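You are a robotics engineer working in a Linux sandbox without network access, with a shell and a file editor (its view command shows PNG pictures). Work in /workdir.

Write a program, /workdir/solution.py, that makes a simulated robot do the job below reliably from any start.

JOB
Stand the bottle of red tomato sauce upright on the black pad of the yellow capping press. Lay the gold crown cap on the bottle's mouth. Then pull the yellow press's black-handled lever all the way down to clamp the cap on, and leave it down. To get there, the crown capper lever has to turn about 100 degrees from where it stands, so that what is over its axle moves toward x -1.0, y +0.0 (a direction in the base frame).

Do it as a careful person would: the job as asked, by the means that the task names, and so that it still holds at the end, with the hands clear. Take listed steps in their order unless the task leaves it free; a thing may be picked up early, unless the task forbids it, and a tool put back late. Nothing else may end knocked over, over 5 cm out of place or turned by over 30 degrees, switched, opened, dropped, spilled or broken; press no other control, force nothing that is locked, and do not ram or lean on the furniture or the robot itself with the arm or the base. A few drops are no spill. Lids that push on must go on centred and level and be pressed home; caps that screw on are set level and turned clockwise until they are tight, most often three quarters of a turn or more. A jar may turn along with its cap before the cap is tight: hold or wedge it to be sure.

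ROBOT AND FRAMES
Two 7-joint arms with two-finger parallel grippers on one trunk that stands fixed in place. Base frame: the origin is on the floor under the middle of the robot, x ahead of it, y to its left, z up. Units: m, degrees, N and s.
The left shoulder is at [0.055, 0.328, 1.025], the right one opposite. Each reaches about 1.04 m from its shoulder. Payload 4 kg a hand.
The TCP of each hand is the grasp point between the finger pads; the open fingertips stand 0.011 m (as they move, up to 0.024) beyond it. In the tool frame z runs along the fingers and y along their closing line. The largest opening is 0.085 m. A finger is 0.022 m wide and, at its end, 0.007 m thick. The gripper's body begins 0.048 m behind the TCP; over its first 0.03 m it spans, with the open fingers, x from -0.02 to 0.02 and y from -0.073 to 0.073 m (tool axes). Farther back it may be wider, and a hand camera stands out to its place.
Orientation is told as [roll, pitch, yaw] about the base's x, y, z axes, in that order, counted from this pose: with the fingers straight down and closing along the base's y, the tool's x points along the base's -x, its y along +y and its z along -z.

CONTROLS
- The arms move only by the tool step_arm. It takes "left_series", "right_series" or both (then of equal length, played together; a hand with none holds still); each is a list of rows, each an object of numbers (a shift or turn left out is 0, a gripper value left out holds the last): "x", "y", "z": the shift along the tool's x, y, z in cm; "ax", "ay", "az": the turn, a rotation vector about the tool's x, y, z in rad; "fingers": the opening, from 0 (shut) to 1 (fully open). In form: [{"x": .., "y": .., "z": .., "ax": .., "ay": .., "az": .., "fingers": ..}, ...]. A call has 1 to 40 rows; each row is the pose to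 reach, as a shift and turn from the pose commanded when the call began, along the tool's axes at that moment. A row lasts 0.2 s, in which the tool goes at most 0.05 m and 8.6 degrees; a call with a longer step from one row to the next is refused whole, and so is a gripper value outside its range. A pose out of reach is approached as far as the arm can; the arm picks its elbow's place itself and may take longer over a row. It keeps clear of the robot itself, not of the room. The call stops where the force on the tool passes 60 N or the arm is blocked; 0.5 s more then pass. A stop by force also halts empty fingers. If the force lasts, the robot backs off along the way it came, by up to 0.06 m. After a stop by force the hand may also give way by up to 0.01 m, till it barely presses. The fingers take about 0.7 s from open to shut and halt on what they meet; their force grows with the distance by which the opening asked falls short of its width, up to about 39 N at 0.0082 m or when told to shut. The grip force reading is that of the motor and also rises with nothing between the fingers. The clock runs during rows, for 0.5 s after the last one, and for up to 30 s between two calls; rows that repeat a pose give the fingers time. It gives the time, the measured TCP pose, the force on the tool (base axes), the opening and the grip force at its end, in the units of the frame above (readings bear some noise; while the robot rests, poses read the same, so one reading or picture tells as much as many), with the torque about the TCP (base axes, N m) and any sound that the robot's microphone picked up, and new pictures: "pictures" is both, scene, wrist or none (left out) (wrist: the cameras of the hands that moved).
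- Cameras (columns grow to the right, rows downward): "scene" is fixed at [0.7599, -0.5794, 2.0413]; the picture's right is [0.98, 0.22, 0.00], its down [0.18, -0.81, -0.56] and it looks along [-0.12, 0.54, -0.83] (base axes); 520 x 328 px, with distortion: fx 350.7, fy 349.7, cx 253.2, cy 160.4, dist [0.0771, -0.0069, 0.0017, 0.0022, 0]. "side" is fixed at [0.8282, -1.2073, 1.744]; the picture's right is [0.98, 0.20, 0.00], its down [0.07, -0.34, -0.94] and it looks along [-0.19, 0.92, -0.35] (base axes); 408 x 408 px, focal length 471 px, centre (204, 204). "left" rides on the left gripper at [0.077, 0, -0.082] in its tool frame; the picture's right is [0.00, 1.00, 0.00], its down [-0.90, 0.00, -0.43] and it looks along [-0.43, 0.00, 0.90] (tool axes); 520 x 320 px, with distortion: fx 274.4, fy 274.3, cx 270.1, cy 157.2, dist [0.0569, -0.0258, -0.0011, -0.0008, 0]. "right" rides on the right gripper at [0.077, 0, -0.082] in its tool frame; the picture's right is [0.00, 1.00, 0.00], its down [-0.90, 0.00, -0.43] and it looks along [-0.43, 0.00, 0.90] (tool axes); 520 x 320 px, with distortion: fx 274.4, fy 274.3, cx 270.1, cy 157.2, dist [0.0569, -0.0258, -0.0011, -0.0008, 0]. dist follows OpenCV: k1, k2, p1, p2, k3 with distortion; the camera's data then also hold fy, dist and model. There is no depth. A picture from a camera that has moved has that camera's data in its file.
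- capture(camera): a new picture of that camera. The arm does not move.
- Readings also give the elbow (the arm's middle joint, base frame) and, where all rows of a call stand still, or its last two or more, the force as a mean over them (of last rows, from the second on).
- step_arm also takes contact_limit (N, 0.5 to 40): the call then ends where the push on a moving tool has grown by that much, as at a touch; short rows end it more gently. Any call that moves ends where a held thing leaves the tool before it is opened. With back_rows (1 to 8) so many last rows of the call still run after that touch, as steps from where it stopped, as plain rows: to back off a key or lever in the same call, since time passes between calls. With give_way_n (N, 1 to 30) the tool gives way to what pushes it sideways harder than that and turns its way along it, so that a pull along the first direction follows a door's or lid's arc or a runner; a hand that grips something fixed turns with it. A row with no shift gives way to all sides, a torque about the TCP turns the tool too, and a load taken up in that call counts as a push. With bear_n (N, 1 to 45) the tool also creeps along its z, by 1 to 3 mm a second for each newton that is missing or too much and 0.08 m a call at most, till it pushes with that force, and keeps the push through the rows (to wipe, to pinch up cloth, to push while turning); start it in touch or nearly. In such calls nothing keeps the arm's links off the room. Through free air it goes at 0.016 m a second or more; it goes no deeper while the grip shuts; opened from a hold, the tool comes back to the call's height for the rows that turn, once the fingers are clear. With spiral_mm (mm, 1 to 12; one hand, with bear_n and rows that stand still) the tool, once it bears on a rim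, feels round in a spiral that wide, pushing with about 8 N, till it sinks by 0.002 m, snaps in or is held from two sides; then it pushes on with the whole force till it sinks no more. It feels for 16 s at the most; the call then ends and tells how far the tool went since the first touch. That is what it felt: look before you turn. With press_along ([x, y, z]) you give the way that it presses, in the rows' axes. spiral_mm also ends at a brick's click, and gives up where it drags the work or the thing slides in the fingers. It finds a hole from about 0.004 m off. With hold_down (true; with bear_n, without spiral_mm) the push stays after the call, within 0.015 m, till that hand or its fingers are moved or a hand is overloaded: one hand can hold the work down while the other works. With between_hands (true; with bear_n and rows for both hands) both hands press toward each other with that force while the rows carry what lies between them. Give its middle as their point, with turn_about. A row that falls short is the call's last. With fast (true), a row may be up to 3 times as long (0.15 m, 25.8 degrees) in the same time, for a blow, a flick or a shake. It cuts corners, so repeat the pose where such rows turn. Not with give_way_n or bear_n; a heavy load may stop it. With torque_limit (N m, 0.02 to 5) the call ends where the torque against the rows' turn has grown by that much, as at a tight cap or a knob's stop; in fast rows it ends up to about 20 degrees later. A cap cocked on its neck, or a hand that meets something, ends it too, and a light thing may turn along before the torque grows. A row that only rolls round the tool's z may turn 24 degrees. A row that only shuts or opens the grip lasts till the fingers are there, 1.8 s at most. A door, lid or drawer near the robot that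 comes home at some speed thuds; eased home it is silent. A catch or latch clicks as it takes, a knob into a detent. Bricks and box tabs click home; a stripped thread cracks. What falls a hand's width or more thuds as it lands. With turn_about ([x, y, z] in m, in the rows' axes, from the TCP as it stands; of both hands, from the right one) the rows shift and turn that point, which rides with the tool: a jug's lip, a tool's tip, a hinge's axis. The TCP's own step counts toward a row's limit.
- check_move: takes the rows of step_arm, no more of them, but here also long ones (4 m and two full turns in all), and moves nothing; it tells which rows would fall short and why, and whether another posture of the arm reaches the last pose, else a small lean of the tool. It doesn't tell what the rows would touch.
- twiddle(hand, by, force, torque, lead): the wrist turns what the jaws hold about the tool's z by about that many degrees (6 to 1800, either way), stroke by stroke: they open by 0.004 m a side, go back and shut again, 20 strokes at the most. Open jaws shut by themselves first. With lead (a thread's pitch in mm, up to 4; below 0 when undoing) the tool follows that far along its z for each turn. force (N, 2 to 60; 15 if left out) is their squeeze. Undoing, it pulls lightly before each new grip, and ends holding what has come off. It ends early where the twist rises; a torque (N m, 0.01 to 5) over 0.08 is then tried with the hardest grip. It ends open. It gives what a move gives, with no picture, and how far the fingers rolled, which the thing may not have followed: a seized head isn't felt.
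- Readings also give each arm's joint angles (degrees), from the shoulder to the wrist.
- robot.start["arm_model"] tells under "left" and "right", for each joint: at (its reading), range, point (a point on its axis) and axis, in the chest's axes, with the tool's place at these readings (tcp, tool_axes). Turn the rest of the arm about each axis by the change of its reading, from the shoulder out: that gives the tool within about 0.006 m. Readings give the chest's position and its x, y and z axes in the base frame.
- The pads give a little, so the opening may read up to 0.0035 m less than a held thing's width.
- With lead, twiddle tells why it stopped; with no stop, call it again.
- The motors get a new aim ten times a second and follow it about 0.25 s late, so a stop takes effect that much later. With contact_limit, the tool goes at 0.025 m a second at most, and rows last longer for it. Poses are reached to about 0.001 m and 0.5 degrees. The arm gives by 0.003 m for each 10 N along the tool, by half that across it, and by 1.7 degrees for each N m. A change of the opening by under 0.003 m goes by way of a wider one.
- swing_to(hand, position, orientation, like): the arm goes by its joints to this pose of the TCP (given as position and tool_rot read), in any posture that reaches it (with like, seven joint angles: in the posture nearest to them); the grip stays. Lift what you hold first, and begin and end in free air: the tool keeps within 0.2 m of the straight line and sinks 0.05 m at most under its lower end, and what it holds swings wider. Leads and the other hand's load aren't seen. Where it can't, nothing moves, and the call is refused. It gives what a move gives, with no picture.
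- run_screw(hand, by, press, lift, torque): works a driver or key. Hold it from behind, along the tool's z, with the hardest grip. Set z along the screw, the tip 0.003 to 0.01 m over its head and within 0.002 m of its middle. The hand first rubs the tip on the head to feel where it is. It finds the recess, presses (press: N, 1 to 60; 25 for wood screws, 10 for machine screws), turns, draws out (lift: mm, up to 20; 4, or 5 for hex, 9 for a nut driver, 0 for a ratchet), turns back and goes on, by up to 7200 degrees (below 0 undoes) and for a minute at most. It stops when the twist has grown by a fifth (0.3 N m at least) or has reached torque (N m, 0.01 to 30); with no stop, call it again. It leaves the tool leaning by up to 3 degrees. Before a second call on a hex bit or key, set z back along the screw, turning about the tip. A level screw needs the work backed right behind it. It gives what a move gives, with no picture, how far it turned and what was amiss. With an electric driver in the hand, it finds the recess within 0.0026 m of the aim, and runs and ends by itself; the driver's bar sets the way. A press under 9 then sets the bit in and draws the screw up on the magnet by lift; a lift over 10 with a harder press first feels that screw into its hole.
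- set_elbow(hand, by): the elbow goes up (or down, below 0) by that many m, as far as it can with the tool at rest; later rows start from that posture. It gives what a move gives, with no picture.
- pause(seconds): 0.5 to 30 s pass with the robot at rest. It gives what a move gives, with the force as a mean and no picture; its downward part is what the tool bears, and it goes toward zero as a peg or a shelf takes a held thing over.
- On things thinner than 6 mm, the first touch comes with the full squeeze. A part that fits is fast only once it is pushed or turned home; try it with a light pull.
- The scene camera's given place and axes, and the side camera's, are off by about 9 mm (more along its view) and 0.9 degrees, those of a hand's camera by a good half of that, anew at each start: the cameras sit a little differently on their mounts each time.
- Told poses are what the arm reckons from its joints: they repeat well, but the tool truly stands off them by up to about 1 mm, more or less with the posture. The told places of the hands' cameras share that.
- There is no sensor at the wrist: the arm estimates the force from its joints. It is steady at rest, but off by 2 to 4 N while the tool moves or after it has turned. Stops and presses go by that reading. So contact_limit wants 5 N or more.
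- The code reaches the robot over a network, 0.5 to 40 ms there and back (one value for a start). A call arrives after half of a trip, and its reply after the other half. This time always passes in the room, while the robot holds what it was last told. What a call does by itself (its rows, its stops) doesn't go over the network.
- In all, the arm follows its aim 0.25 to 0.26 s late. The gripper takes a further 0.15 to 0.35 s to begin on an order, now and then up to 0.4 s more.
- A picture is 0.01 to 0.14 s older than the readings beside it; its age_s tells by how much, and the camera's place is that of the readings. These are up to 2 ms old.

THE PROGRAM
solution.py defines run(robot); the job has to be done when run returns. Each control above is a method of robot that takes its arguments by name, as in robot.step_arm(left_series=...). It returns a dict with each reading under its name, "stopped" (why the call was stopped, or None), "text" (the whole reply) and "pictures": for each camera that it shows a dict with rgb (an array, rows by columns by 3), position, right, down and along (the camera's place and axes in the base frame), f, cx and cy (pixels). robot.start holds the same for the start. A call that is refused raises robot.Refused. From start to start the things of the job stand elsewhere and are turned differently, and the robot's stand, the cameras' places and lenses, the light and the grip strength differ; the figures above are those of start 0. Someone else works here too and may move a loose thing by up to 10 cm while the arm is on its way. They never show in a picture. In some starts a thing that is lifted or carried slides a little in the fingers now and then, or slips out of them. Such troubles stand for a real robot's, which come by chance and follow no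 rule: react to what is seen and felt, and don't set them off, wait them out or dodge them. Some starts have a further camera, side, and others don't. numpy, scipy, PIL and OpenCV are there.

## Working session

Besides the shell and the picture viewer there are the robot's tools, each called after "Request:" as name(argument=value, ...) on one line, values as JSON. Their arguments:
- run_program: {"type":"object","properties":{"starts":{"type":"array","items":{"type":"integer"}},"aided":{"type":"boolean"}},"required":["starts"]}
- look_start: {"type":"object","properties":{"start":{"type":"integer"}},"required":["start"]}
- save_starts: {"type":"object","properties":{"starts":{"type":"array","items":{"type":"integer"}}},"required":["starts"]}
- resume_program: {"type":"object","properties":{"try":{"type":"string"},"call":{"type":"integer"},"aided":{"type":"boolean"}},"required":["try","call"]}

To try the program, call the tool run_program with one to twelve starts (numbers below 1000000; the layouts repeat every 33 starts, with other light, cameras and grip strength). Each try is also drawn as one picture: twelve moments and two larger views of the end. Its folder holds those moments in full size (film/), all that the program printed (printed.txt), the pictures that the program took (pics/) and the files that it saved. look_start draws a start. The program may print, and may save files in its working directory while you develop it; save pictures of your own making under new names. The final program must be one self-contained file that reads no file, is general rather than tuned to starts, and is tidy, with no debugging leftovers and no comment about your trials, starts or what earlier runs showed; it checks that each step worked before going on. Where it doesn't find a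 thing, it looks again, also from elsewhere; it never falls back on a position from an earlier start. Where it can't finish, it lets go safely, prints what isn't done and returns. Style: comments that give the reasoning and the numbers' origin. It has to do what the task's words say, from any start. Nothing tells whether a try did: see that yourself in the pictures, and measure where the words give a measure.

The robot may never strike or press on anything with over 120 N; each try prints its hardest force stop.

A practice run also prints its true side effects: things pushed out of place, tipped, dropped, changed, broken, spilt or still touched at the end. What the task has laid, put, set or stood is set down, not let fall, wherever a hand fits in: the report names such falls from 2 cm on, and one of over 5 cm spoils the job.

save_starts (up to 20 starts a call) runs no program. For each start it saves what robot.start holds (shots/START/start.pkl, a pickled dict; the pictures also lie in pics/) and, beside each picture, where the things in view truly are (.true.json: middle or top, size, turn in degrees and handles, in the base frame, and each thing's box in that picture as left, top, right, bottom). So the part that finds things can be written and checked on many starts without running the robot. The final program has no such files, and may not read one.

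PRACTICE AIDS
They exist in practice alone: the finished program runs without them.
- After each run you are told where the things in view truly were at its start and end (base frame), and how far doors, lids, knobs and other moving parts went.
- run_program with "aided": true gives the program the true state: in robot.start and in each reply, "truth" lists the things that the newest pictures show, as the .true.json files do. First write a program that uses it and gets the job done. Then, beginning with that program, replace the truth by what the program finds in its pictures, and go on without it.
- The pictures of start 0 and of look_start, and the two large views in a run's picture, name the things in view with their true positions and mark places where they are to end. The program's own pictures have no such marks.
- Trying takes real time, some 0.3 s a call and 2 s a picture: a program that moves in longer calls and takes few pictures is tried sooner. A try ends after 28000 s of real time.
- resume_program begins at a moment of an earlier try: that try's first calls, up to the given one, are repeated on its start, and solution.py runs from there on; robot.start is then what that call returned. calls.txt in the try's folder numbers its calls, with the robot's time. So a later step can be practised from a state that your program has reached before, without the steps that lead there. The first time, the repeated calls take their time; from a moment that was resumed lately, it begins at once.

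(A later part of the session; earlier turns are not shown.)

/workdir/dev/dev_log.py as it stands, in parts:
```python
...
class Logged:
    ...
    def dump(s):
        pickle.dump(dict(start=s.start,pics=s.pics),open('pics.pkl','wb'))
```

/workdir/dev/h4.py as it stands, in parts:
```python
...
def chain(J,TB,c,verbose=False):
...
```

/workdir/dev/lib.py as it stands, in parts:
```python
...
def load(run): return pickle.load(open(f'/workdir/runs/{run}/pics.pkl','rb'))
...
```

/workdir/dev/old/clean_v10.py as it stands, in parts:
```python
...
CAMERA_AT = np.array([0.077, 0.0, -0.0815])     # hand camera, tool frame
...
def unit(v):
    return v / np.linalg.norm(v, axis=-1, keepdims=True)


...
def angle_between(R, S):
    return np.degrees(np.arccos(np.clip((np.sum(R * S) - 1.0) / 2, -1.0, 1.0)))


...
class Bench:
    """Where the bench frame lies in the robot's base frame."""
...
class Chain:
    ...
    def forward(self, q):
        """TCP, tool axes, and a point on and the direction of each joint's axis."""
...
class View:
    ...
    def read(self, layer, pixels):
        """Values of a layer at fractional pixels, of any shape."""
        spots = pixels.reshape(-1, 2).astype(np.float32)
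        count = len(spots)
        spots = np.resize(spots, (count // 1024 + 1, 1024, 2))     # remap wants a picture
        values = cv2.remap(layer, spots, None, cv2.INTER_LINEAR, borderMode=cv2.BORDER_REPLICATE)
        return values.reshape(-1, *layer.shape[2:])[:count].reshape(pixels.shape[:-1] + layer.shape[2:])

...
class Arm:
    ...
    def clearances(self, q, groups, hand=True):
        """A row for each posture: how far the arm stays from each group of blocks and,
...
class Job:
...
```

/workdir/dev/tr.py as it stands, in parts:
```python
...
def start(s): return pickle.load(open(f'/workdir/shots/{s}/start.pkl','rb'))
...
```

View /workdir/t.png

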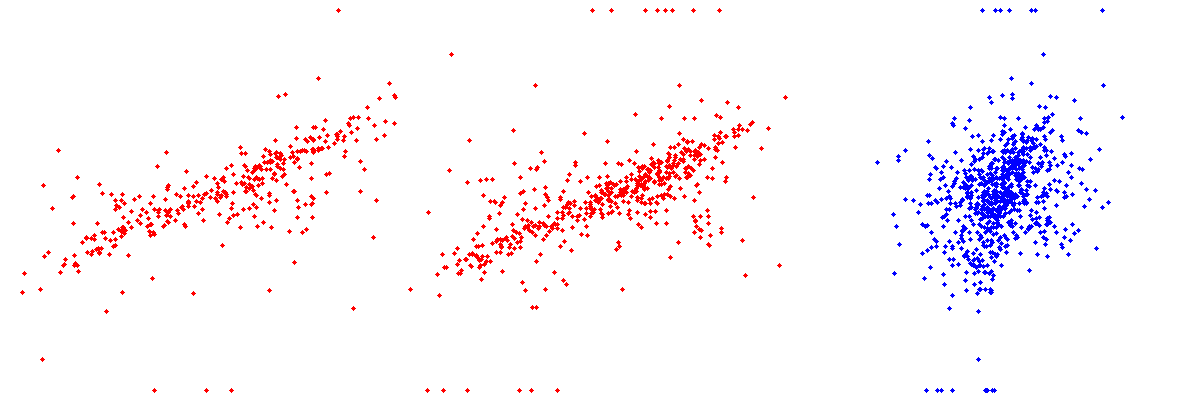

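```bash
cd /workdir/dev; cat > c54.py <<'E'
import pickle
exec(open('/workdir/dev/old/clean_v10.py').read())
np.set_printoptions(precision=2,suppress=True,linewidth=200)
S0=pickle.load(open('/workdir/shots/22/start.pkl','rb'))
class Rb: start=S0
job=Job(Rb);job.bench=Bench(2,2,0);A={a.name:a for a in job.arms}
rows=[r for r in pickle.load(open('sw.pkl','rb')) if r['frm'] is not None]
F=[];Y=[]
for r in rows:
    a=A[r['hand']];q=np.radians(np.linspace(r['frm'],r['like'],21));p,R,pts,ax=a.chain.forward(q);sg=1 if r['hand']=='left' else -1
    bad=r['dq'] is None or np.abs(r['dq'][[1,3,5]]).max()>8
    f={}
    u=unit(p[-1]-p[0]);f['dev']=np.linalg.norm((p-p[0])-np.outer((p-p[0])@u,u),axis=1).max()
    for nm,x in (('tcp',p),('elbow',pts[:,3]),('wrist',pts[:,5]),('cam',p+R@CAMERA_AT)):
        f[nm+'sink']=min(x[0,2],x[-1,2])-x[:,2].min();f[nm+'len']=np.linalg.norm(x[-1]-x[0]);f[nm+'dz']=x[-1,2]-x[0,2]
        for i,c in enumerate('xyz'): f[nm+c]=x[-1,i]*(sg if i==1 else 1)
        f[nm+'-tcpz']=x[-1,2]-p[-1,2];f[nm+'under']=x[:,2].min()-min(p[0,2],p[-1,2]);f[nm+'-tcpz_min']=(x[:,2]-p[:,2]).min()
    f['rot']=angle_between(R[0],R[-1]);f['self']=a.clearances(q,[]).min();f['smin']=r['smin']
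    for i in range(3): f['R%dz'%i]=R[-1][2,i]
    for i in range(7): f['|q%d|'%(i+1)]=abs(r['like'][i]);f['d%d'%(i+1)]=abs(r['like'][i]-r['frm'][i])
    F.append(f);Y.append(bad)
Y=np.array(Y);print(len(Y),Y.sum())
res=[]
for k in F[0]:
    x=np.array([f[k] for f in F]);auc=(x[Y][:,None]>x[~Y]).mean();res.append((abs(auc-.5),k,auc,np.sort(x[Y]),np.percentile(x[~Y],[0,2,10,50,90,98,100])))
for _,k,auc,a,b in sorted(res,key=lambda t:-t[0])[:7]: print(k,'%.3f'%auc,a,'\n     ok',b)
pickle.dump((F,Y,rows),open('swf.pkl','wb'))
E
python3 c54.py
```

```text
795 17
tcpsink 0.000 [0. 0. 0. 0. 0. 0. 0. 0. 0. 0. 0. 0. 0. 0. 0. 0. 0.] 
     ok [0.   0.   0.   0.   0.   0.01 0.02]
tcp-tcpz 0.000 [0. 0. 0. 0. 0. 0. 0. 0. 0. 0. 0. 0. 0. 0. 0. 0. 0.] 
     ok [0. 0. 0. 0. 0. 0. 0.]
tcp-tcpz_min 0.000 [0. 0. 0. 0. 0. 0. 0. 0. 0. 0. 0. 0. 0. 0. 0. 0. 0.] 
     ok [0. 0. 0. 0. 0. 0. 0.]
elbowsink 0.000 [0. 0. 0. 0. 0. 0. 0. 0. 0. 0. 0. 0. 0. 0. 0. 0. 0.] 
     ok [0. 0. 0. 0. 0. 0. 0.]
camsink 0.000 [0. 0. 0. 0. 0. 0. 0. 0. 0. 0. 0. 0. 0. 0. 0. 0. 0.] 
     ok [0.   0.   0.   0.   0.   0.01 0.03]
wristsink 0.058 [0. 0. 0. 0. 0. 0. 0. 0. 0. 0. 0. 0. 0. 0. 0. 0. 0.] 
     ok [0. 0. 0. 0. 0. 0. 0.]
elbow-tcpz 0.085 [-0.4  -0.33 -0.28 -0.25 -0.25 -0.19 -0.17 -0.13 -0.09 -0.08 -0.08 -0.08 -0.06 -0.06 -0.04 -0.03  0.11] 
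     ok [-0.46 -0.25 -0.08  0.19  0.33  0.41  0.54]
```

```bash
cd /workdir/dev; cat > c55.py <<'E'
import pickle,numpy as np
np.set_printoptions(precision=2,suppress=True,linewidth=200)
F,Y,rows=pickle.load(open('swf.pkl','rb'));res=[]
for k in F[0]:
    x=np.array([f[k] for f in F]).round(4);auc=(x[Y][:,None]>x[~Y]).mean()+0.5*(x[Y][:,None]==x[~Y]).mean();res.append((abs(auc-.5),k,auc,np.sort(x[Y]),np.percentile(x[~Y],[0,2,10,50,90,98,100])))
for _,k,auc,a,b in sorted(res,key=lambda t:-t[0])[:8]: print(k,'%.3f'%auc,a,'\n     ok',b)
E
python3 c55.py; head -c 300 ../solution.py; wc -l ../solution.py
```

```text
elbow-tcpz 0.085 [-0.4  -0.33 -0.28 -0.25 -0.25 -0.19 -0.17 -0.13 -0.09 -0.08 -0.08 -0.08 -0.06 -0.06 -0.04 -0.03  0.11] 
     ok [-0.46 -0.25 -0.08  0.19  0.33  0.41  0.54]
elbowunder 0.112 [-0.33 -0.31 -0.25 -0.15 -0.13 -0.08 -0.07 -0.04 -0.01 -0.01  0.01  0.04  0.05  0.06  0.06  0.06  0.16] 
     ok [-0.35 -0.19 -0.01  0.2   0.34  0.41  0.54]
elbow-tcpz_min 0.119 [-0.4  -0.33 -0.28 -0.25 -0.25 -0.19 -0.17 -0.13 -0.09 -0.08 -0.08 -0.08 -0.06 -0.06 -0.04 -0.03  0.11] 
     ok [-0.46 -0.28 -0.14  0.14  0.3   0.36  0.47]
wrist-tcpz 0.136 [-0.26 -0.16 -0.16 -0.15 -0.14 -0.11 -0.06 -0.06 -0.03 -0.02  0.06  0.06  0.07  0.08  0.09  0.11  0.17] 
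     ok [-0.31 -0.16  0.    0.17  0.29  0.31  0.31]
R2z 0.863 [-0.54 -0.35 -0.31 -0.27 -0.24 -0.21 -0.2   0.05  0.11  0.18  0.21  0.34  0.44  0.49  0.51  0.52  0.83] 
     ok [-1.   -1.   -0.92 -0.54 -0.    0.51  0.99]
wrist-tcpz_min 0.186 [-0.26 -0.16 -0.16 -0.16 -0.14 -0.11 -0.06 -0.06 -0.03 -0.02  0.06  0.06  0.07  0.08  0.09  0.11  0.17] 
     ok [-0.31 -0.19 -0.04  0.14  0.26  0.29  0.31]
elbowz 0.211 [1.03 1.11 1.12 1.14 1.15 1.16 1.18 1.19 1.24 1.3  1.3  1.32 1.33 1.35 1.35 1.38 1.38] 
     ok [0.99 1.13 1.21 1.37 1.44 1.45 1.45]
|q2| 0.788 [31.72 33.2  38.8  39.3  42.1  46.8  47.5  49.8  59.3  66.9  68.2  71.   72.45 74.2  77.5  78.2  90.28] 
     ok [ 0.1   1.75  7.1  34.7  63.8  76.13 95.2 ]
"""Cap a bottle of tomato sauce with the yellow bench press.

The press is found first.  Pictures of it from a hand give both the bench's place and the
way that hand's camera sits on its mount.  For each step the program then lists the ways in
which a hand could do it, keeps those that stay clear of1994 ../solution.py
```

```bash
cd /workdir/dev; cat > c56.py <<'E'
import pickle,numpy as np,cv2
F,Y,rows=pickle.load(open('swf.pkl','rb'))
pairs=[('elbow-tcpz','elbowdz'),('elbow-tcpz','tcpdz'),('elbow-tcpz','|q2|'),('elbow-tcpz','tcplen'),('elbow-tcpz','dev'),('elbow-tcpz','rot'),('wrist-tcpz','wristdz'),('R2z','rot')]
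img=np.full((640,1280,3),255,np.uint8)
for i,(a,b) in enumerate(pairs):
    x,y=(np.array([f[k] for f in F]) for k in(a,b));ox,oy=320*(i%4),320*(i//4)
    X=ox+10+300*(x-x.min())/np.ptp(x);Yy=oy+310-290*(y-y.min())/np.ptp(y)
    for k in np.argsort(Y): cv2.circle(img,(int(X[k]),int(Yy[k])),4 if Y[k] else 1,((0,160,0) if rows[k]['dq'] is None else (0,0,255)) if Y[k] else (200,100,0),-1)
    cv2.putText(img,'%s %.2f..%.2f / %s %.2f..%.2f'%(a,x.min(),x.max(),b,y.min(),y.max()),(ox+2,oy+12),0,0.38,(0,0,0));cv2.rectangle(img,(ox,oy),(ox+320,oy+320),(0,0,0))
cv2.imwrite('/workdir/t.png',img)
E
python3 c56.py
```

```text
(no output)
```

View /workdir/t.png

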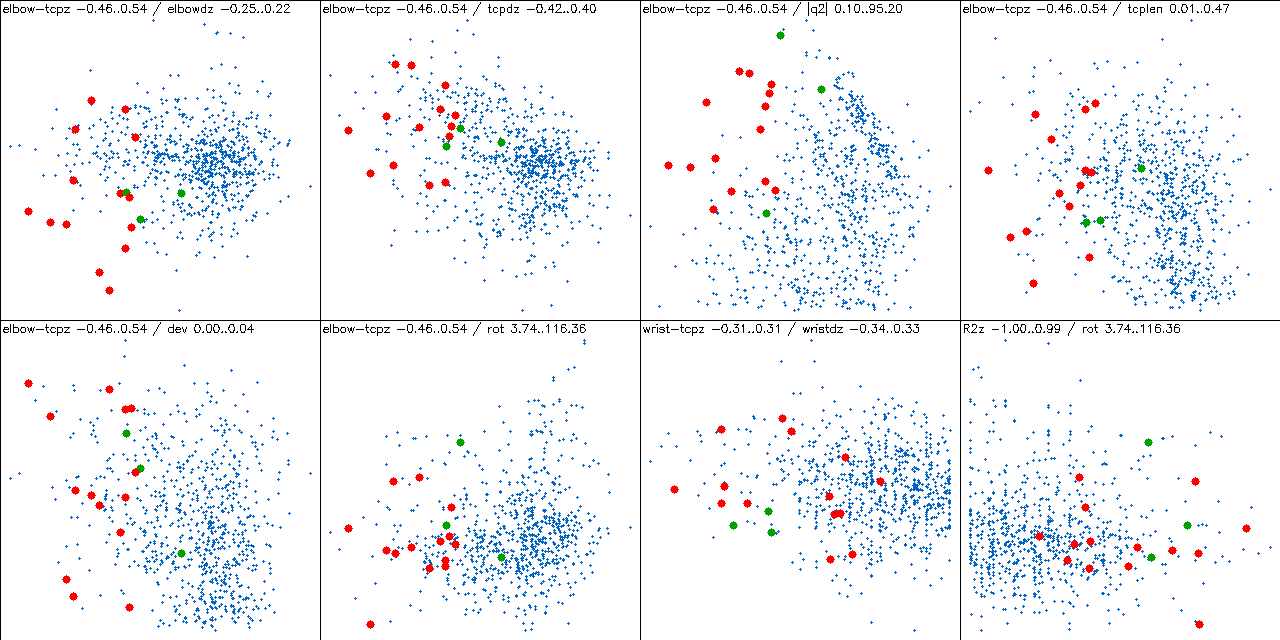

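```bash
cd /workdir/dev; cat mk.sh; wc -l p*.py; cat p2_arm.py
```

```text
cd /workdir/dev; cat p0_head.py p1_geom.py p3_view.py $( [ -f p4_fit.py ] && echo p4_fit.py) p4b_things.py p2_arm.py p5_ways.py p6_job.py "$@" > ../solution.py; python3 -m py_compile ../solution.py
   16 p0_head.py
  297 p1_geom.py
  275 p2_arm.py
  150 p3_view.py
  119 p4_fit.py
  207 p4b_things.py
  227 p5_ways.py
  599 p6_job.py
 1890 total


# ------------------------------------------------------------------ one arm
class Arm:
    """Plans and makes one arm's moves.  The robot keeps clear of itself only, so
    every move is first checked here against the room."""

    def __init__(self, robot, name, room):
        start = robot.start
        self.robot, self.name, self.room = robot, name, room
        self.chain = Chain(start["arm_model"][name], start["chest position"], start["chest axes"])
        self.shoulder = self.chain.points[1]
        self.other = None
        self.mount = np.zeros(6)           # correction of the camera's told place
        self.offsets = np.zeros(7)         # and of the joints' readings
        self.bench = None                  # the bench as this arm's camera and joints find it
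        self.sightings = []                # the pictures of the press that these come from
        self.exact = False                 # whether some of them are from near
        self.random = np.random.default_rng(0)
        self.note(start)
        self.told_aim = self.told_pose     # the pose last commanded
        self.home = self.q
        self.resting = self.body()
        self.opening = self.width

    def note(self, reply):
        def reading(key):
            return np.array(reply[f"{self.name}_{key}"], float)
        R = Rotation.from_euler("xyz", reading("tool_rot"), degrees=True).as_matrix() @ TOOL_DOWN
        self.told_pose = (reading("position"), R)
        self.q = np.radians(reading("joint angles"))
        self.width = float(reading("grip_width"))
        self.force = reading("contact_force")
        self.stopped = reply.get("stopped")
        self.short = "out of reach" in reply.get("text", "")

    def truly(self, pose):
        """A pose as the robot tells it, corrected for the joints' offsets in the present posture."""
        (p, true_p), (R, true_R), _, _ = self.chain.forward(np.array([self.q, self.q + self.offsets]))
        return pose[0] + true_p - p, true_R @ R.T @ pose[1]

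    @property
    def pose(self):
        return self.truly(self.told_pose)

    @property
    def aim(self):
        return self.truly(self.told_aim)

    # ---- clearances
    def hand_clearance(self, p, R, blocks, opening):
        balls = np.vstack([hand_balls(opening), pad_balls(opening)])
        centres = p[..., None, :] + balls[:, :3] @ R.swapaxes(-1, -2)
        return (block_distance(self.room.bench.to_bench(centres), blocks) - balls[:, 3]).min(-1)

    def hand_gap(self, stations, blocks, opening):
        """The hand's least clearance on the straight moves between these stations."""
        poses = list(stations[:1]) + through(stations, 0.02, 8.0)
        p, R = (np.array([pose[j] for pose in poses]) for j in (0, 1))
        return self.hand_clearance(p, R, blocks, opening).min()

    def body(self):
        """This arm where it rests while the other one works, as blocks in the base frame."""
        p, R, points, _ = self.chain.forward(self.home[None])
        centres, radii = arm_balls(points)
        balls = list(zip(centres[0], radii))
        balls += [(p[0] + R[0] @ (0.015, 0, z), 0.08) for z in (-0.03, -0.12)]
        return [block(x, y, (z - 0.85 * r, z + 0.85 * r), r) for (x, y, z), r in balls] + self.foot()

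    def foot(self):
        x, y, _ = self.chain.points[0]
        return [block(x, y, (0.7, self.shoulder[2] + 0.05), 0.055)]

    def clearances(self, q, groups, hand=True):
        """A row for each posture: how far the arm stays from each group of blocks and,
        last, from the robot itself."""
        p, R, points, _ = self.chain.forward(q)
        centres, radii = arm_balls(points)
        columns = [(block_distance(self.room.bench.to_bench(centres), blocks) - radii).min(1)
                   for blocks in groups]
        if hand:
            columns = [np.minimum(column, self.hand_clearance(p, R, blocks, self.opening))
                       for column, blocks in zip(columns, groups)]
        ends = p[:, None] + np.array([(0, 0, -0.03), (0.02, 0, -0.12)]) @ R.swapaxes(1, 2)
        centres, radii = np.concatenate([centres, ends], 1), np.r_[radii, 0.07, 0.08]
        robot = (block_distance(centres, TRUNK + self.other.resting) - radii).min(1)
        own = (block_distance(centres[:, 7:], self.foot()) - radii[7:]).min(1)
        gaps = np.linalg.norm(centres[:, 11:, None] - centres[:, None, :4], axis=-1)
        folded = (gaps - radii[11:, None] - radii[:4]).min((1, 2))
        return np.stack(columns + [np.minimum.reduce([robot - 0.01, own, folded])], 1)

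    # ---- planning
    def follow(self, q, ways, blocks):
        """Predict how the arm follows each way (equally many poses) from its posture q.
        Gives the last postures and a merit: 0 is barely possible, 1 is comfortable."""
        merit = np.ones(len(q))
        for k in range(len(ways[0])):
            live = np.flatnonzero(merit > 0)
            if not len(live):
                break
            p, R = (np.array([ways[i][k][j] for i in live]) for j in (0, 1))
            moved, miss = self.chain.solve(q[live], p, R, 4, damping=0.003)
            jump = np.degrees(np.abs(moved - q[live]).max(1))
            bend = np.degrees(moved[:, 3])
            terms = [(self.chain.slack(moved) - 4) / 14,
                     (self.clearances(moved, [blocks], hand=False).min(1) - 0.012) / 0.04,
                     (bend - 14) / 20,                      # a stretched arm is soft and jerky
                     (32 - jump) / 16, np.where(miss < 0.001, 1.0, -1.0)]
            merit[live] = np.minimum(merit[live], np.minimum.reduce(terms))
            q = q.copy()
            q[live] = moved
        return q, merit

    def postures(self, poses, tries):
        """Several postures for each pose: (index of the pose, posture)."""
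        index = np.repeat(np.arange(len(poses)), tries)
        p, R = (np.array([pose[j] for pose in poses])[index] for j in (0, 1))
        seeds = np.where(self.random.random((len(index), 1)) < 0.5, self.q, self.home)
        seeds = seeds + self.random.normal(size=seeds.shape) * (1.1, 0.5, 1.1, 0.3, 1.1, 0.6, 1.1)
        seeds[::tries] = self.q
        seeds = np.clip(seeds, self.chain.low + 0.2, self.chain.high - 0.2)
        q, _ = self.chain.solve(seeds, p, R, 22, damping=0.04, centring=0.25)
        q, miss = self.chain.solve(q, p, R, 3, damping=0.003)
        return index[miss < 0.0005], q[miss < 0.0005]

    def reaches(self, poses):
        """A quick first test, by the wrist's distance from the shoulder (the two long
        links measure 0.421 and 0.314; the wrist lies 0.3095 behind the TCP)."""
        span = np.linalg.norm([p - 0.3095 * R[:, 2] - self.shoulder for p, R in poses], axis=1)
        return span.max() < 0.73 and span.min() > 0.25

    def strain(self, poses):
        """How far the poses lie beyond the 0.93 m to which the shoulder holds out the full
        bottle; at 1 m it has only 3 N to spare, and the bottle drags till it is nearer."""
        return max(max(np.linalg.norm((p - self.shoulder)[:2]) for p, _ in poses) - 0.93, 0.0)

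    def choose(self, ways, blocks, bonus, tries):
        """(score, way's index, first posture) for the ways that this arm can follow."""
        index, q = self.postures([way[0] for way in ways], tries)
        if not len(index):
            return []
        _, merit = self.follow(q, [ways[i] for i in index], blocks)
        elbow = self.chain.forward(q)[2][:, 3, 2] - self.shoulder[2]
        travel = np.linalg.norm(q - self.q, axis=1)
        score = merit - 0.1 * travel + 0.5 * np.minimum(elbow - 0.15, 0) + np.asarray(bonus)[index]
        return [(score[i], index[i], q[i]) for i in np.flatnonzero(merit > 0)]

    def route(self, goal, blocks, zone, haste, margin=0.02):
        """Postures to pass on a clear way from the present one to `goal`, or None.  `zone`
        is where something only may be: the way can begin or end in it, but leaves it by
        `haste` m a radian.  Two random trees grow toward each other; then corners are cut."""
        ends = np.array([self.q, goal])
        groups = [blocks, zone]
        end_clearance = self.clearances(ends, groups)
        gain = np.array([0.04, haste, 0.04])       # m of clearance for each radian of the way

        def clear_share(a, b):
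            count = int(np.abs(b - a).max() / 0.035) + 2
            share = np.linspace(0, 1, count)
            q = a + share[:, None] * (b - a)
            # Near either end the way may be as tight as that end is itself.
            away = np.linalg.norm(q[:, None] - ends, axis=2, keepdims=True)
            need = np.minimum(margin, (end_clearance - 0.002 + gain * away).min(1))
            bad = np.flatnonzero((self.clearances(q, groups) < need).any(1))
            return 1.0 if not len(bad) else share[max(bad[0] - 2, 0)]

        if clear_share(*ends) == 1.0:
            return [goal]
        trees = [[(ends[0], None)], [(ends[1], None)]]

        def grow(tree, target):
            i = int(np.argmin([np.linalg.norm(q - target) for q, _ in tree]))
            share = clear_share(tree[i][0], target)
            if share > 0:
                tree.append((tree[i][0] + share * (target - tree[i][0]), i))
            return share

        def trace(tree):
            chain, i = [], len(tree) - 1
            while i is not None:
                chain.append(tree[i][0])
                i = tree[i][1]
            return chain

        for k in range(500):
            sample = ends[0] + self.random.random() * (ends[1] - ends[0])
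            sample = sample + self.random.normal(size=7) * (0.35 + k / 400)
            sample = np.clip(sample, self.chain.low + 0.1, self.chain.high - 0.1)
            a, b = trees[k % 2], trees[1 - k % 2]
            if grow(a, sample) > 0 and grow(b, a[-1][0]) == 1.0:
                chain = trace(trees[0])[::-1] + trace(trees[1])[1:]
                short, i = [], 0
                while i < len(chain) - 1:
                    i = next((j for j in range(len(chain) - 1, i + 1, -1)
                              if clear_share(chain[i], chain[j]) == 1.0), i + 1)
                    short.append(chain[i])
                return short
        return None

    # ---- moving
    def swing(self, goal, blocks, zone):
        """Go to a posture through open air.  Each swing_to is kept short, so that it
        stays on the checked way and in the posture meant."""
        stations = self.route(goal, blocks, zone, 0.12) or self.route(goal, blocks, zone, 0.02)
        if stations is None:
            return False
        for station in stations:
            start = self.q
            for count in range(int(np.abs(station - start).max() / 1.2) + 1, 30):
                q = start + np.linspace(0, 1, 2 * count + 1)[:, None] * (station - start)
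                p = self.chain.forward(q)[0]
                if np.linalg.norm(p[1::2] - (p[:-1:2] + p[2::2]) / 2, axis=1).max() < 0.035:
                    break
            for posture in q[2::2]:
                p, R, _, _ = self.chain.forward(posture[None])
                with warnings.catch_warnings():
                    warnings.simplefilter("ignore")     # level fingers: roll and yaw merge
                    angles = Rotation.from_matrix(R[0] @ TOOL_DOWN).as_euler("xyz", degrees=True)
                try:
                    self.note(self.robot.swing_to(
                        hand=self.name, position=p[0].tolist(), orientation=angles.tolist(),
                        like=np.degrees(posture).tolist()))
                except self.robot.Refused:
                    return False
                self.told_aim = (p[0], R[0])
                if self.stopped or np.abs(self.q - posture).max() > 0.3:
                    self.told_aim = self.told_pose
                    return False
        return True

    def play(self, poses, opening=None, **options):
        """Move the tool through poses, one a row.  False if it doesn't get to the last.  Rows
        count from the commanded pose, the aim, which a stop puts back to the measured one."""
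        if opening is not None:
            self.opening = opening
        for first in range(0, len(poses), 40):
            (p0, R0), rows = self.aim, []
            for p, R in poses[first:first + 40]:
                values = np.r_[100 * R0.T @ (p - p0), Rotation.from_matrix(R0.T @ R).as_rotvec()]
                rows.append(dict(zip(("x", "y", "z", "ax", "ay", "az"), values.tolist())))
                if opening is not None:
                    rows[-1]["fingers"] = float(np.clip(opening / MAX_OPENING, 0, 1))
            self.note(self.robot.step_arm(**{f"{self.name}_series": rows}, **options))
            if self.stopped or self.short:
                self.told_aim = self.told_pose
                return False
            told_p, told_R = self.told_aim
            moved = Rotation.from_matrix(told_R @ R0.T @ R)       # rounding errors would pile up
            self.told_aim = (told_p + told_R @ R0.T @ (p - p0), moved.as_matrix())
            if np.linalg.norm(self.pose[0] - p) > 0.02:
                return False
        return True

    def go(self, *stations, step=0.03, degrees=6.0, **options):
        return self.play(through([self.aim, *stations], step, degrees), **options)

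    def shift(self, offset, step=0.03, **options):
        return self.go((self.aim[0] + offset, self.aim[1]), step=step, **options)

    def grip(self, opening):
        self.play([self.aim] * 2, opening=opening)

    def rest_force(self):
        """The force on the tool as a mean at rest, which is steadier than one reading."""
        self.note(self.robot.pause(seconds=0.5))
        return self.force

    def look(self):
        """A picture from the hand.  Its place is reckoned from the TCP's reading, so that
        what is measured in it and the moves made on that share the reading's error."""
        view = hand_view(self.robot.capture(camera=self.name)["pictures"][self.name], self.told_pose, None)
        _, _, [points], [axes] = self.chain.forward(self.q[None])
        view.sway = np.hstack([np.cross(axes, view.position - points) @ view.axes, axes @ view.axes]).T
        view.place(self.mount + view.sway @ self.offsets)
        return view
```

```bash
cd /workdir/dev; cat p0_head.py p5_ways.py
```

```text
"""Cap a bottle of tomato sauce with the yellow bench press.

The press is found first.  Pictures of it from a hand give both the bench's place and the
way that hand's camera sits on its mount.  For each step the program then lists the ways in
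which a hand could do it, keeps those that stay clear of the room and that an arm can follow,
and takes the best.  The bottle and the cap are measured again and again while the hand closes
in, and once more after they are let go; the lever's stop is felt.  A step that hasn't worked
is done anew from where the things are then.
"""
import warnings

import cv2
import numpy as np
from scipy import ndimage
from scipy.optimize import least_squares
from scipy.spatial.transform import Rotation


# ------------------------------------------------------------------ ways of the hand
# Each function lists the ways in which a step could be done, as (preference, stations):
# poses of the TCP that are joined by straight moves.  Places are in the bench frame.
ON_PAD = np.array([0.0, 0.0, PAD_TOP])
BOTTLE_GRIP = np.array([0.0, 0.0, 0.005])    # tool frame: where the bottle's axis crosses the pads
BOTTLE_HOLD = 0.100       # height of that grip, just over the bottle's centre of mass
BOTTLE_CARRY = 0.025      # its foot over the bench, so that a slip is a short one
BOTTLE_STEP = 0.020       # more, to cross the base plate, whose bolts stand 0.016 high
CAP_GRIP = np.array([0.011, 0.0, fingertip(2 * CAP_R)])      # the pads' lowest corner
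CAP_OPENING = 0.044
CAP_PINCH = 0.0275        # 0.003 to 0.0045 under its width: some 15 N.  Harder, it squirts out
CAP_CARRY = 0.026
# Tilts and rolls for sliding the cap.  The camera must go on top for the flatter ones.
SLIDING_HOLDS = [(33, 0), (45, 0), (45, 90), (45, 270), (55, 135), (55, 225), (65, 150), (65, 210),
                 (42, 180), (58, 180), (66, 180)]
HANDLE_GRIP = np.array([0.0, 0.0, 0.006])
HANDLE_OPENING = 0.07
LEVER_PULLED = 85.0       # so far the lever runs free; the bell meets the cap some 12 degrees later


def view_ways(bench, target, azimuths, slants, distances, rolls=(0,)):
    return [(0.0, [bench.pose(*viewing(target, azimuth, slant, distance, roll))])
            for azimuth in azimuths for slant in slants for distance in distances for roll in rolls]


def shows_cap(eye, cap):
    """Whether a camera there sees a cap whole, from the foot of its near side up."""
    foot = cap + CAP_R * unit((eye - cap) * (1, 1, 0)) + 0.003 * UP
    return in_sight(eye, foot[None], BASE_PLATES + BOLTS + FURNITURE)[0]


def lowest_tip(R):
    """The lowest corner of the shut fingertips (tool frame), or the middle of their lowest edge."""
    return np.r_[-np.sign(R[2, :2].round(3)) * (0.011, 0.007), fingertip(0.0)]


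def gate_for(foot):
    """The spot beside the base plate from which the bottle is brought onto the pad: on
    the shortest way that passes the column and all else."""
    def off_plate(points):
        return block_distance(points * (1, 1, 0), BASE_PLATES[:1]) - BOTTLE_R

    if off_plate(foot[None])[0] < 0.016:
        return foot * (1, 1, 0)
    gates = lattice(np.arange(-0.14, 0.17, 0.005), np.arange(-0.13, 0.13, 0.005), 0.0)
    gates = gates[np.abs(off_plate(gates) - 0.016) < 0.003]
    share = np.linspace(0.1, 1, 12)[:, None, None]
    before = block_distance(foot + share * (gates - foot) + 0.005 * UP, FURNITURE + BASE_PLATES)
    after = block_distance(share * gates + 0.05 * UP, FURNITURE)
    clearance = np.minimum(before, after).min(0) - BOTTLE_R
    length = np.linalg.norm(gates - foot, axis=1) + np.linalg.norm(gates, axis=1)
    return gates[np.argmax(20 * np.minimum(clearance, 0.013) - length)]


def bottle_ways(bench, foot):
    """Stations: far look, near look, grip, lifted, at the gate, raised there, over the
    pad, set down, away.  The fingers are nearly level and hold the body."""
    gate, hold = gate_for(foot), BOTTLE_HOLD * UP
    low = hold + BOTTLE_CARRY * UP
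    high = low + (BOTTLE_STEP if foot[2] == 0 else 0.0) * UP
    ways = []
    for tilt in (62, 70, 77):       # steeper meets the palm; flatter, the camera meets the plate
        for take in range(-105, 106, 15):
            for put in range(-45, 61, 15):
                if abs(take - put) > (75 if foot[2] == 0 else 0):
                    continue
                R, S = leaning(take, tilt), leaning(put, tilt)
                share = np.linalg.norm(gate) / (np.linalg.norm(gate) + np.linalg.norm(gate - foot) + 1e-9)
                M = leaning(put + share * (take - put), tilt)
                for back, rise in ((0.16, 0.03), (0.12, 0.07)):
                    stations = [(foot + hold - back * level(take) + rise * UP, R),
                                (foot + hold - 0.08 * level(take) + 0.015 * UP, R),
                                (foot + hold, R), (foot * (1, 1, 0) + low, R), (gate + low, M),
                                (gate + high, M), (high, S), (ON_PAD + hold, S),
                                (ON_PAD + hold - 0.12 * level(put) + 0.02 * UP, S)]
                    liking = -0.002 * (abs(take - put) + abs(put)) - 0.01 * abs(tilt - 70) - 5 * rise
                    ways.append((liking, [bench.pose(p, T, BOTTLE_GRIP) for p, T in stations]))
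    return ways


def cap_taking(cap, take):
    """(preference, stations: far look, near look, grip, lifted) for the pads' lowest corner.
    Only at 45 degrees or flatter does the hand fit under the bell, and only so steep does
    its camera stay off the bench."""
    R = leaning(take, 45)
    points = [cap + 0.10 * UP - 0.04 * level(take), cap + 0.035 * UP, cap + 0.0003 * UP,
              np.r_[cap[:2], max(CAP_CARRY, cap[2] + 0.012)]]
    hidden = sum(not shows_cap(p + R @ (CAMERA_AT - CAP_GRIP), cap) for p in points[:2])
    return -0.4 * hidden, [(p, R) for p in points]


def cap_ways(bench, cap, mouth):
    """Stations: those of taking it, by way of, beside the bottle, risen, over the mouth.
    The cap travels low, so that a slip is a short one, and rises last."""
    ways = []
    for take in range(-100, 121, 10):
        seeing, taking = cap_taking(cap, take)
        lifted, R = taking[-1]
        for put in range(-45, 61, 15):
            if abs(take - put) > 90:
                continue
            S = leaning(put, 45)
            beside = np.r_[mouth[:2], lifted[2]] - 0.11 * level(put)
            vias = [((lifted + beside) / 2, leaning((take + put) / 2, 45))]
            vias += [(lifted - back * level(take), R) for back in (0.1, 0.22)]
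            for k, via in enumerate(vias):
                stations = taking + [via, (beside, S), (np.r_[beside[:2], mouth[2] + 0.012], S),
                                     (mouth + 0.008 * UP, S)]
                if via[0][0] > -0.17:       # not out over the bench's edge
                    # From 30 degrees aside, the gold cap shows clear of the yellow column.
                    liking = seeing - 0.002 * abs(take - put) - 0.01 * abs(abs(put) - 35) - 0.1 * k
                    ways.append((liking, [bench.pose(p, T, CAP_GRIP) for p, T in stations]))
    return ways


def cap_righting_ways(bench, cap, mouth):
    """Stations for a cap that lies on the mouth: away, over the cap, grip, over the mouth.
    Up there the hand can lie flatter, and so reaches farther under the bell."""
    ways = []
    for put in range(-45, 61, 15):
        points = [mouth + 0.012 * UP - 0.11 * level(put), cap + 0.008 * UP, cap + 0.0003 * UP,
                  mouth + 0.008 * UP]
        ways += [(-0.01 * abs(abs(put) - 35), [bench.pose(p, leaning(put, tilt), CAP_GRIP) for p in points])
                 for tilt in (52, 60)]
    return ways


def cap_turning_ways(bench, cap):
    """Stations: those of taking it, risen, at the bench's front, rolled by halves, lowered,
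    away.  Taken at 45 degrees and let go at 78 with the hand rolled over, a cap has turned
    by 123 degrees and tips the rest of the way.  So flat a hand needs the bench's edge."""
    ways = []
    for take in range(-100, 121, 20):
        seeing, taking = cap_taking(cap, take)
        risen = np.r_[cap[:2], 0.06]
        for y in (-0.3, -0.2, CORKER_Y / 2, 0.38):
            spot = np.array([-0.125, y, 0.06])
            for put in (-25, 0, 25):
                S, flat = leaning(put, 45), leaning(put, 78) @ turn_z(180)
                for side in (-1, 1):
                    stations = taking + [(risen, taking[-1][1]), (spot, S), (spot, S @ turn_z(90 * side)),
                                         (spot, S @ turn_z(180)), (spot * (1, 1, 0.4), flat), (spot, flat)]
                    liking = seeing - 0.002 * abs(take - put) - np.linalg.norm(spot - risen)
                    ways.append((liking, [bench.pose(p, T, CAP_GRIP) for p, T in stations]))
    return ways


def cap_strokes(cap, blocks):
    """(gain, end) for the straight slides that shorten the cap's way round the blocks to the
    bench's front.  Close to a block, where no hand fits, that way counts up to threefold."""
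    step = 0.005
    grid = bench_grid(step) * (1, 1, 0)
    room = block_distance(grid + 0.003 * UP, blocks) - CAP_R
    toll = step * (2 * ramp(room, 0.02, 0.0) + 20 * ramp(room, 0.0, -0.02))
    moves = step * np.hypot(*np.mgrid[-1:2, -1:2])
    far = np.where(grid[..., 0] < -0.12, 0.0, 9.0)
    for _ in range(150):
        far = np.minimum(far, ndimage.grey_erosion(far, structure=-moves) + toll)
    strokes = []
    for end in (cap + length * level(way) for way in range(0, 360, 10) for length in (0.03, 0.07)):
        cells = (np.linspace(cap, end, 8) - grid[0, 0]).T[:2] / step
        gaps, left = (ndimage.map_coordinates(layer, cells, order=1, mode="nearest") for layer in (room, far))
        if gaps.min() > min(gaps[0], 0.004) - 0.001 and end[0] > -0.15 and left[-1] < left[0]:
            strokes.append((left[0] - left[-1], end))
    return strokes


def cap_sliding_ways(bench, cap, blocks, fits):
    """Stations: look, fingertips on the cap, at the stroke's end, away.  A short stroke with
    the shut fingers brings a cap out of a corner.  The hand is rolled to pass between things,
    and laid flat to reach far; `fits` tests one pose of it."""
    strokes = cap_strokes(cap, blocks)
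    top = (CAP_H + 0.002) * UP
    ways = []
    for tilt, roll in SLIDING_HOLDS:
        for R in (leaning(azimuth, tilt) @ turn_z(roll) for azimuth in range(-90, 91, 4)):
            tip, look = lowest_tip(R), cap + top - 0.095 * R[:, 2]     # nearer, the fingers hide it
            if fits(bench.pose(cap + top, R, tip)):
                for gain, end in strokes:
                    lead = 0.003 * unit(end - cap)       # the fingertips creep ahead on the cap
                    points = [look, cap - lead + top, end + top, end + top + 0.02 * UP]
                    ways.append((10 * gain - 0.2 * (roll % 90 > 0), [bench.pose(p, R, tip) for p in points]))
    return ways


class Pull:
    """A way to hold the lever's handle through its swing.  The fingers point toward
    `azimuth`, their tilt goes from the first of `tilts` to the second, and they close
    square to the handle, which turns between the pads as it comes down."""

    def __init__(self, bench, azimuth, tilts, side):
        self.bench, self.azimuth, self.tilts, self.side = bench, azimuth, tilts, side

    def pose(self, angle, back=0.0):
        along = lever_direction(angle)
        fingers = leaning(self.azimuth, np.interp(angle, (0, LEVER_PULLED), self.tilts))[:, 2]
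        closing = unit(np.cross(along, fingers)) if self.azimuth else np.array([0.0, 1.0, 0.0])
        closing = self.side * closing
        R = np.array([np.cross(closing, fingers), closing, fingers]).T
        return self.bench.pose(LEVER_PIVOT + HANDLE_AT * along - back * fingers, R, HANDLE_GRIP)

    def stations(self, start):
        arc = [self.pose(angle) for angle in np.linspace(start, LEVER_PULLED, 8)]
        return [self.pose(start, 0.08)] + arc + [self.pose(LEVER_PULLED, 0.08)]


class Push:
    """A way to press the handle down from above with the shut fingertips.  Clamping takes
    about 24 N there, which is more than a grip holds for sure by friction."""

    def __init__(self, bench, azimuth, tilt, roll):
        self.bench, self.R = bench, leaning(azimuth, tilt) @ turn_z(roll)
        self.corner = lowest_tip(self.R)

    def pose(self, angle):
        top = LEVER_PIVOT + HANDLE_AT * lever_direction(angle) + HANDLE_R * lever_direction(angle - 90)
        return self.bench.pose(top, self.R, self.corner)

    def stations(self, start):
        return [self.pose(angle) for angle in np.linspace(start - 14, LEVER_DOWN + 8, 7)]

    def angle(self, pose):
        """The lever's angle when the fingertips, at this pose of the hand, lie on the handle."""
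        x, _, z = self.bench.to_bench(pose[0] + pose[1] @ self.corner) - LEVER_PIVOT
        return LEVER_LEAN + np.degrees(np.arctan2(-x, z) + np.arcsin(HANDLE_R / np.hypot(x, z)))
```

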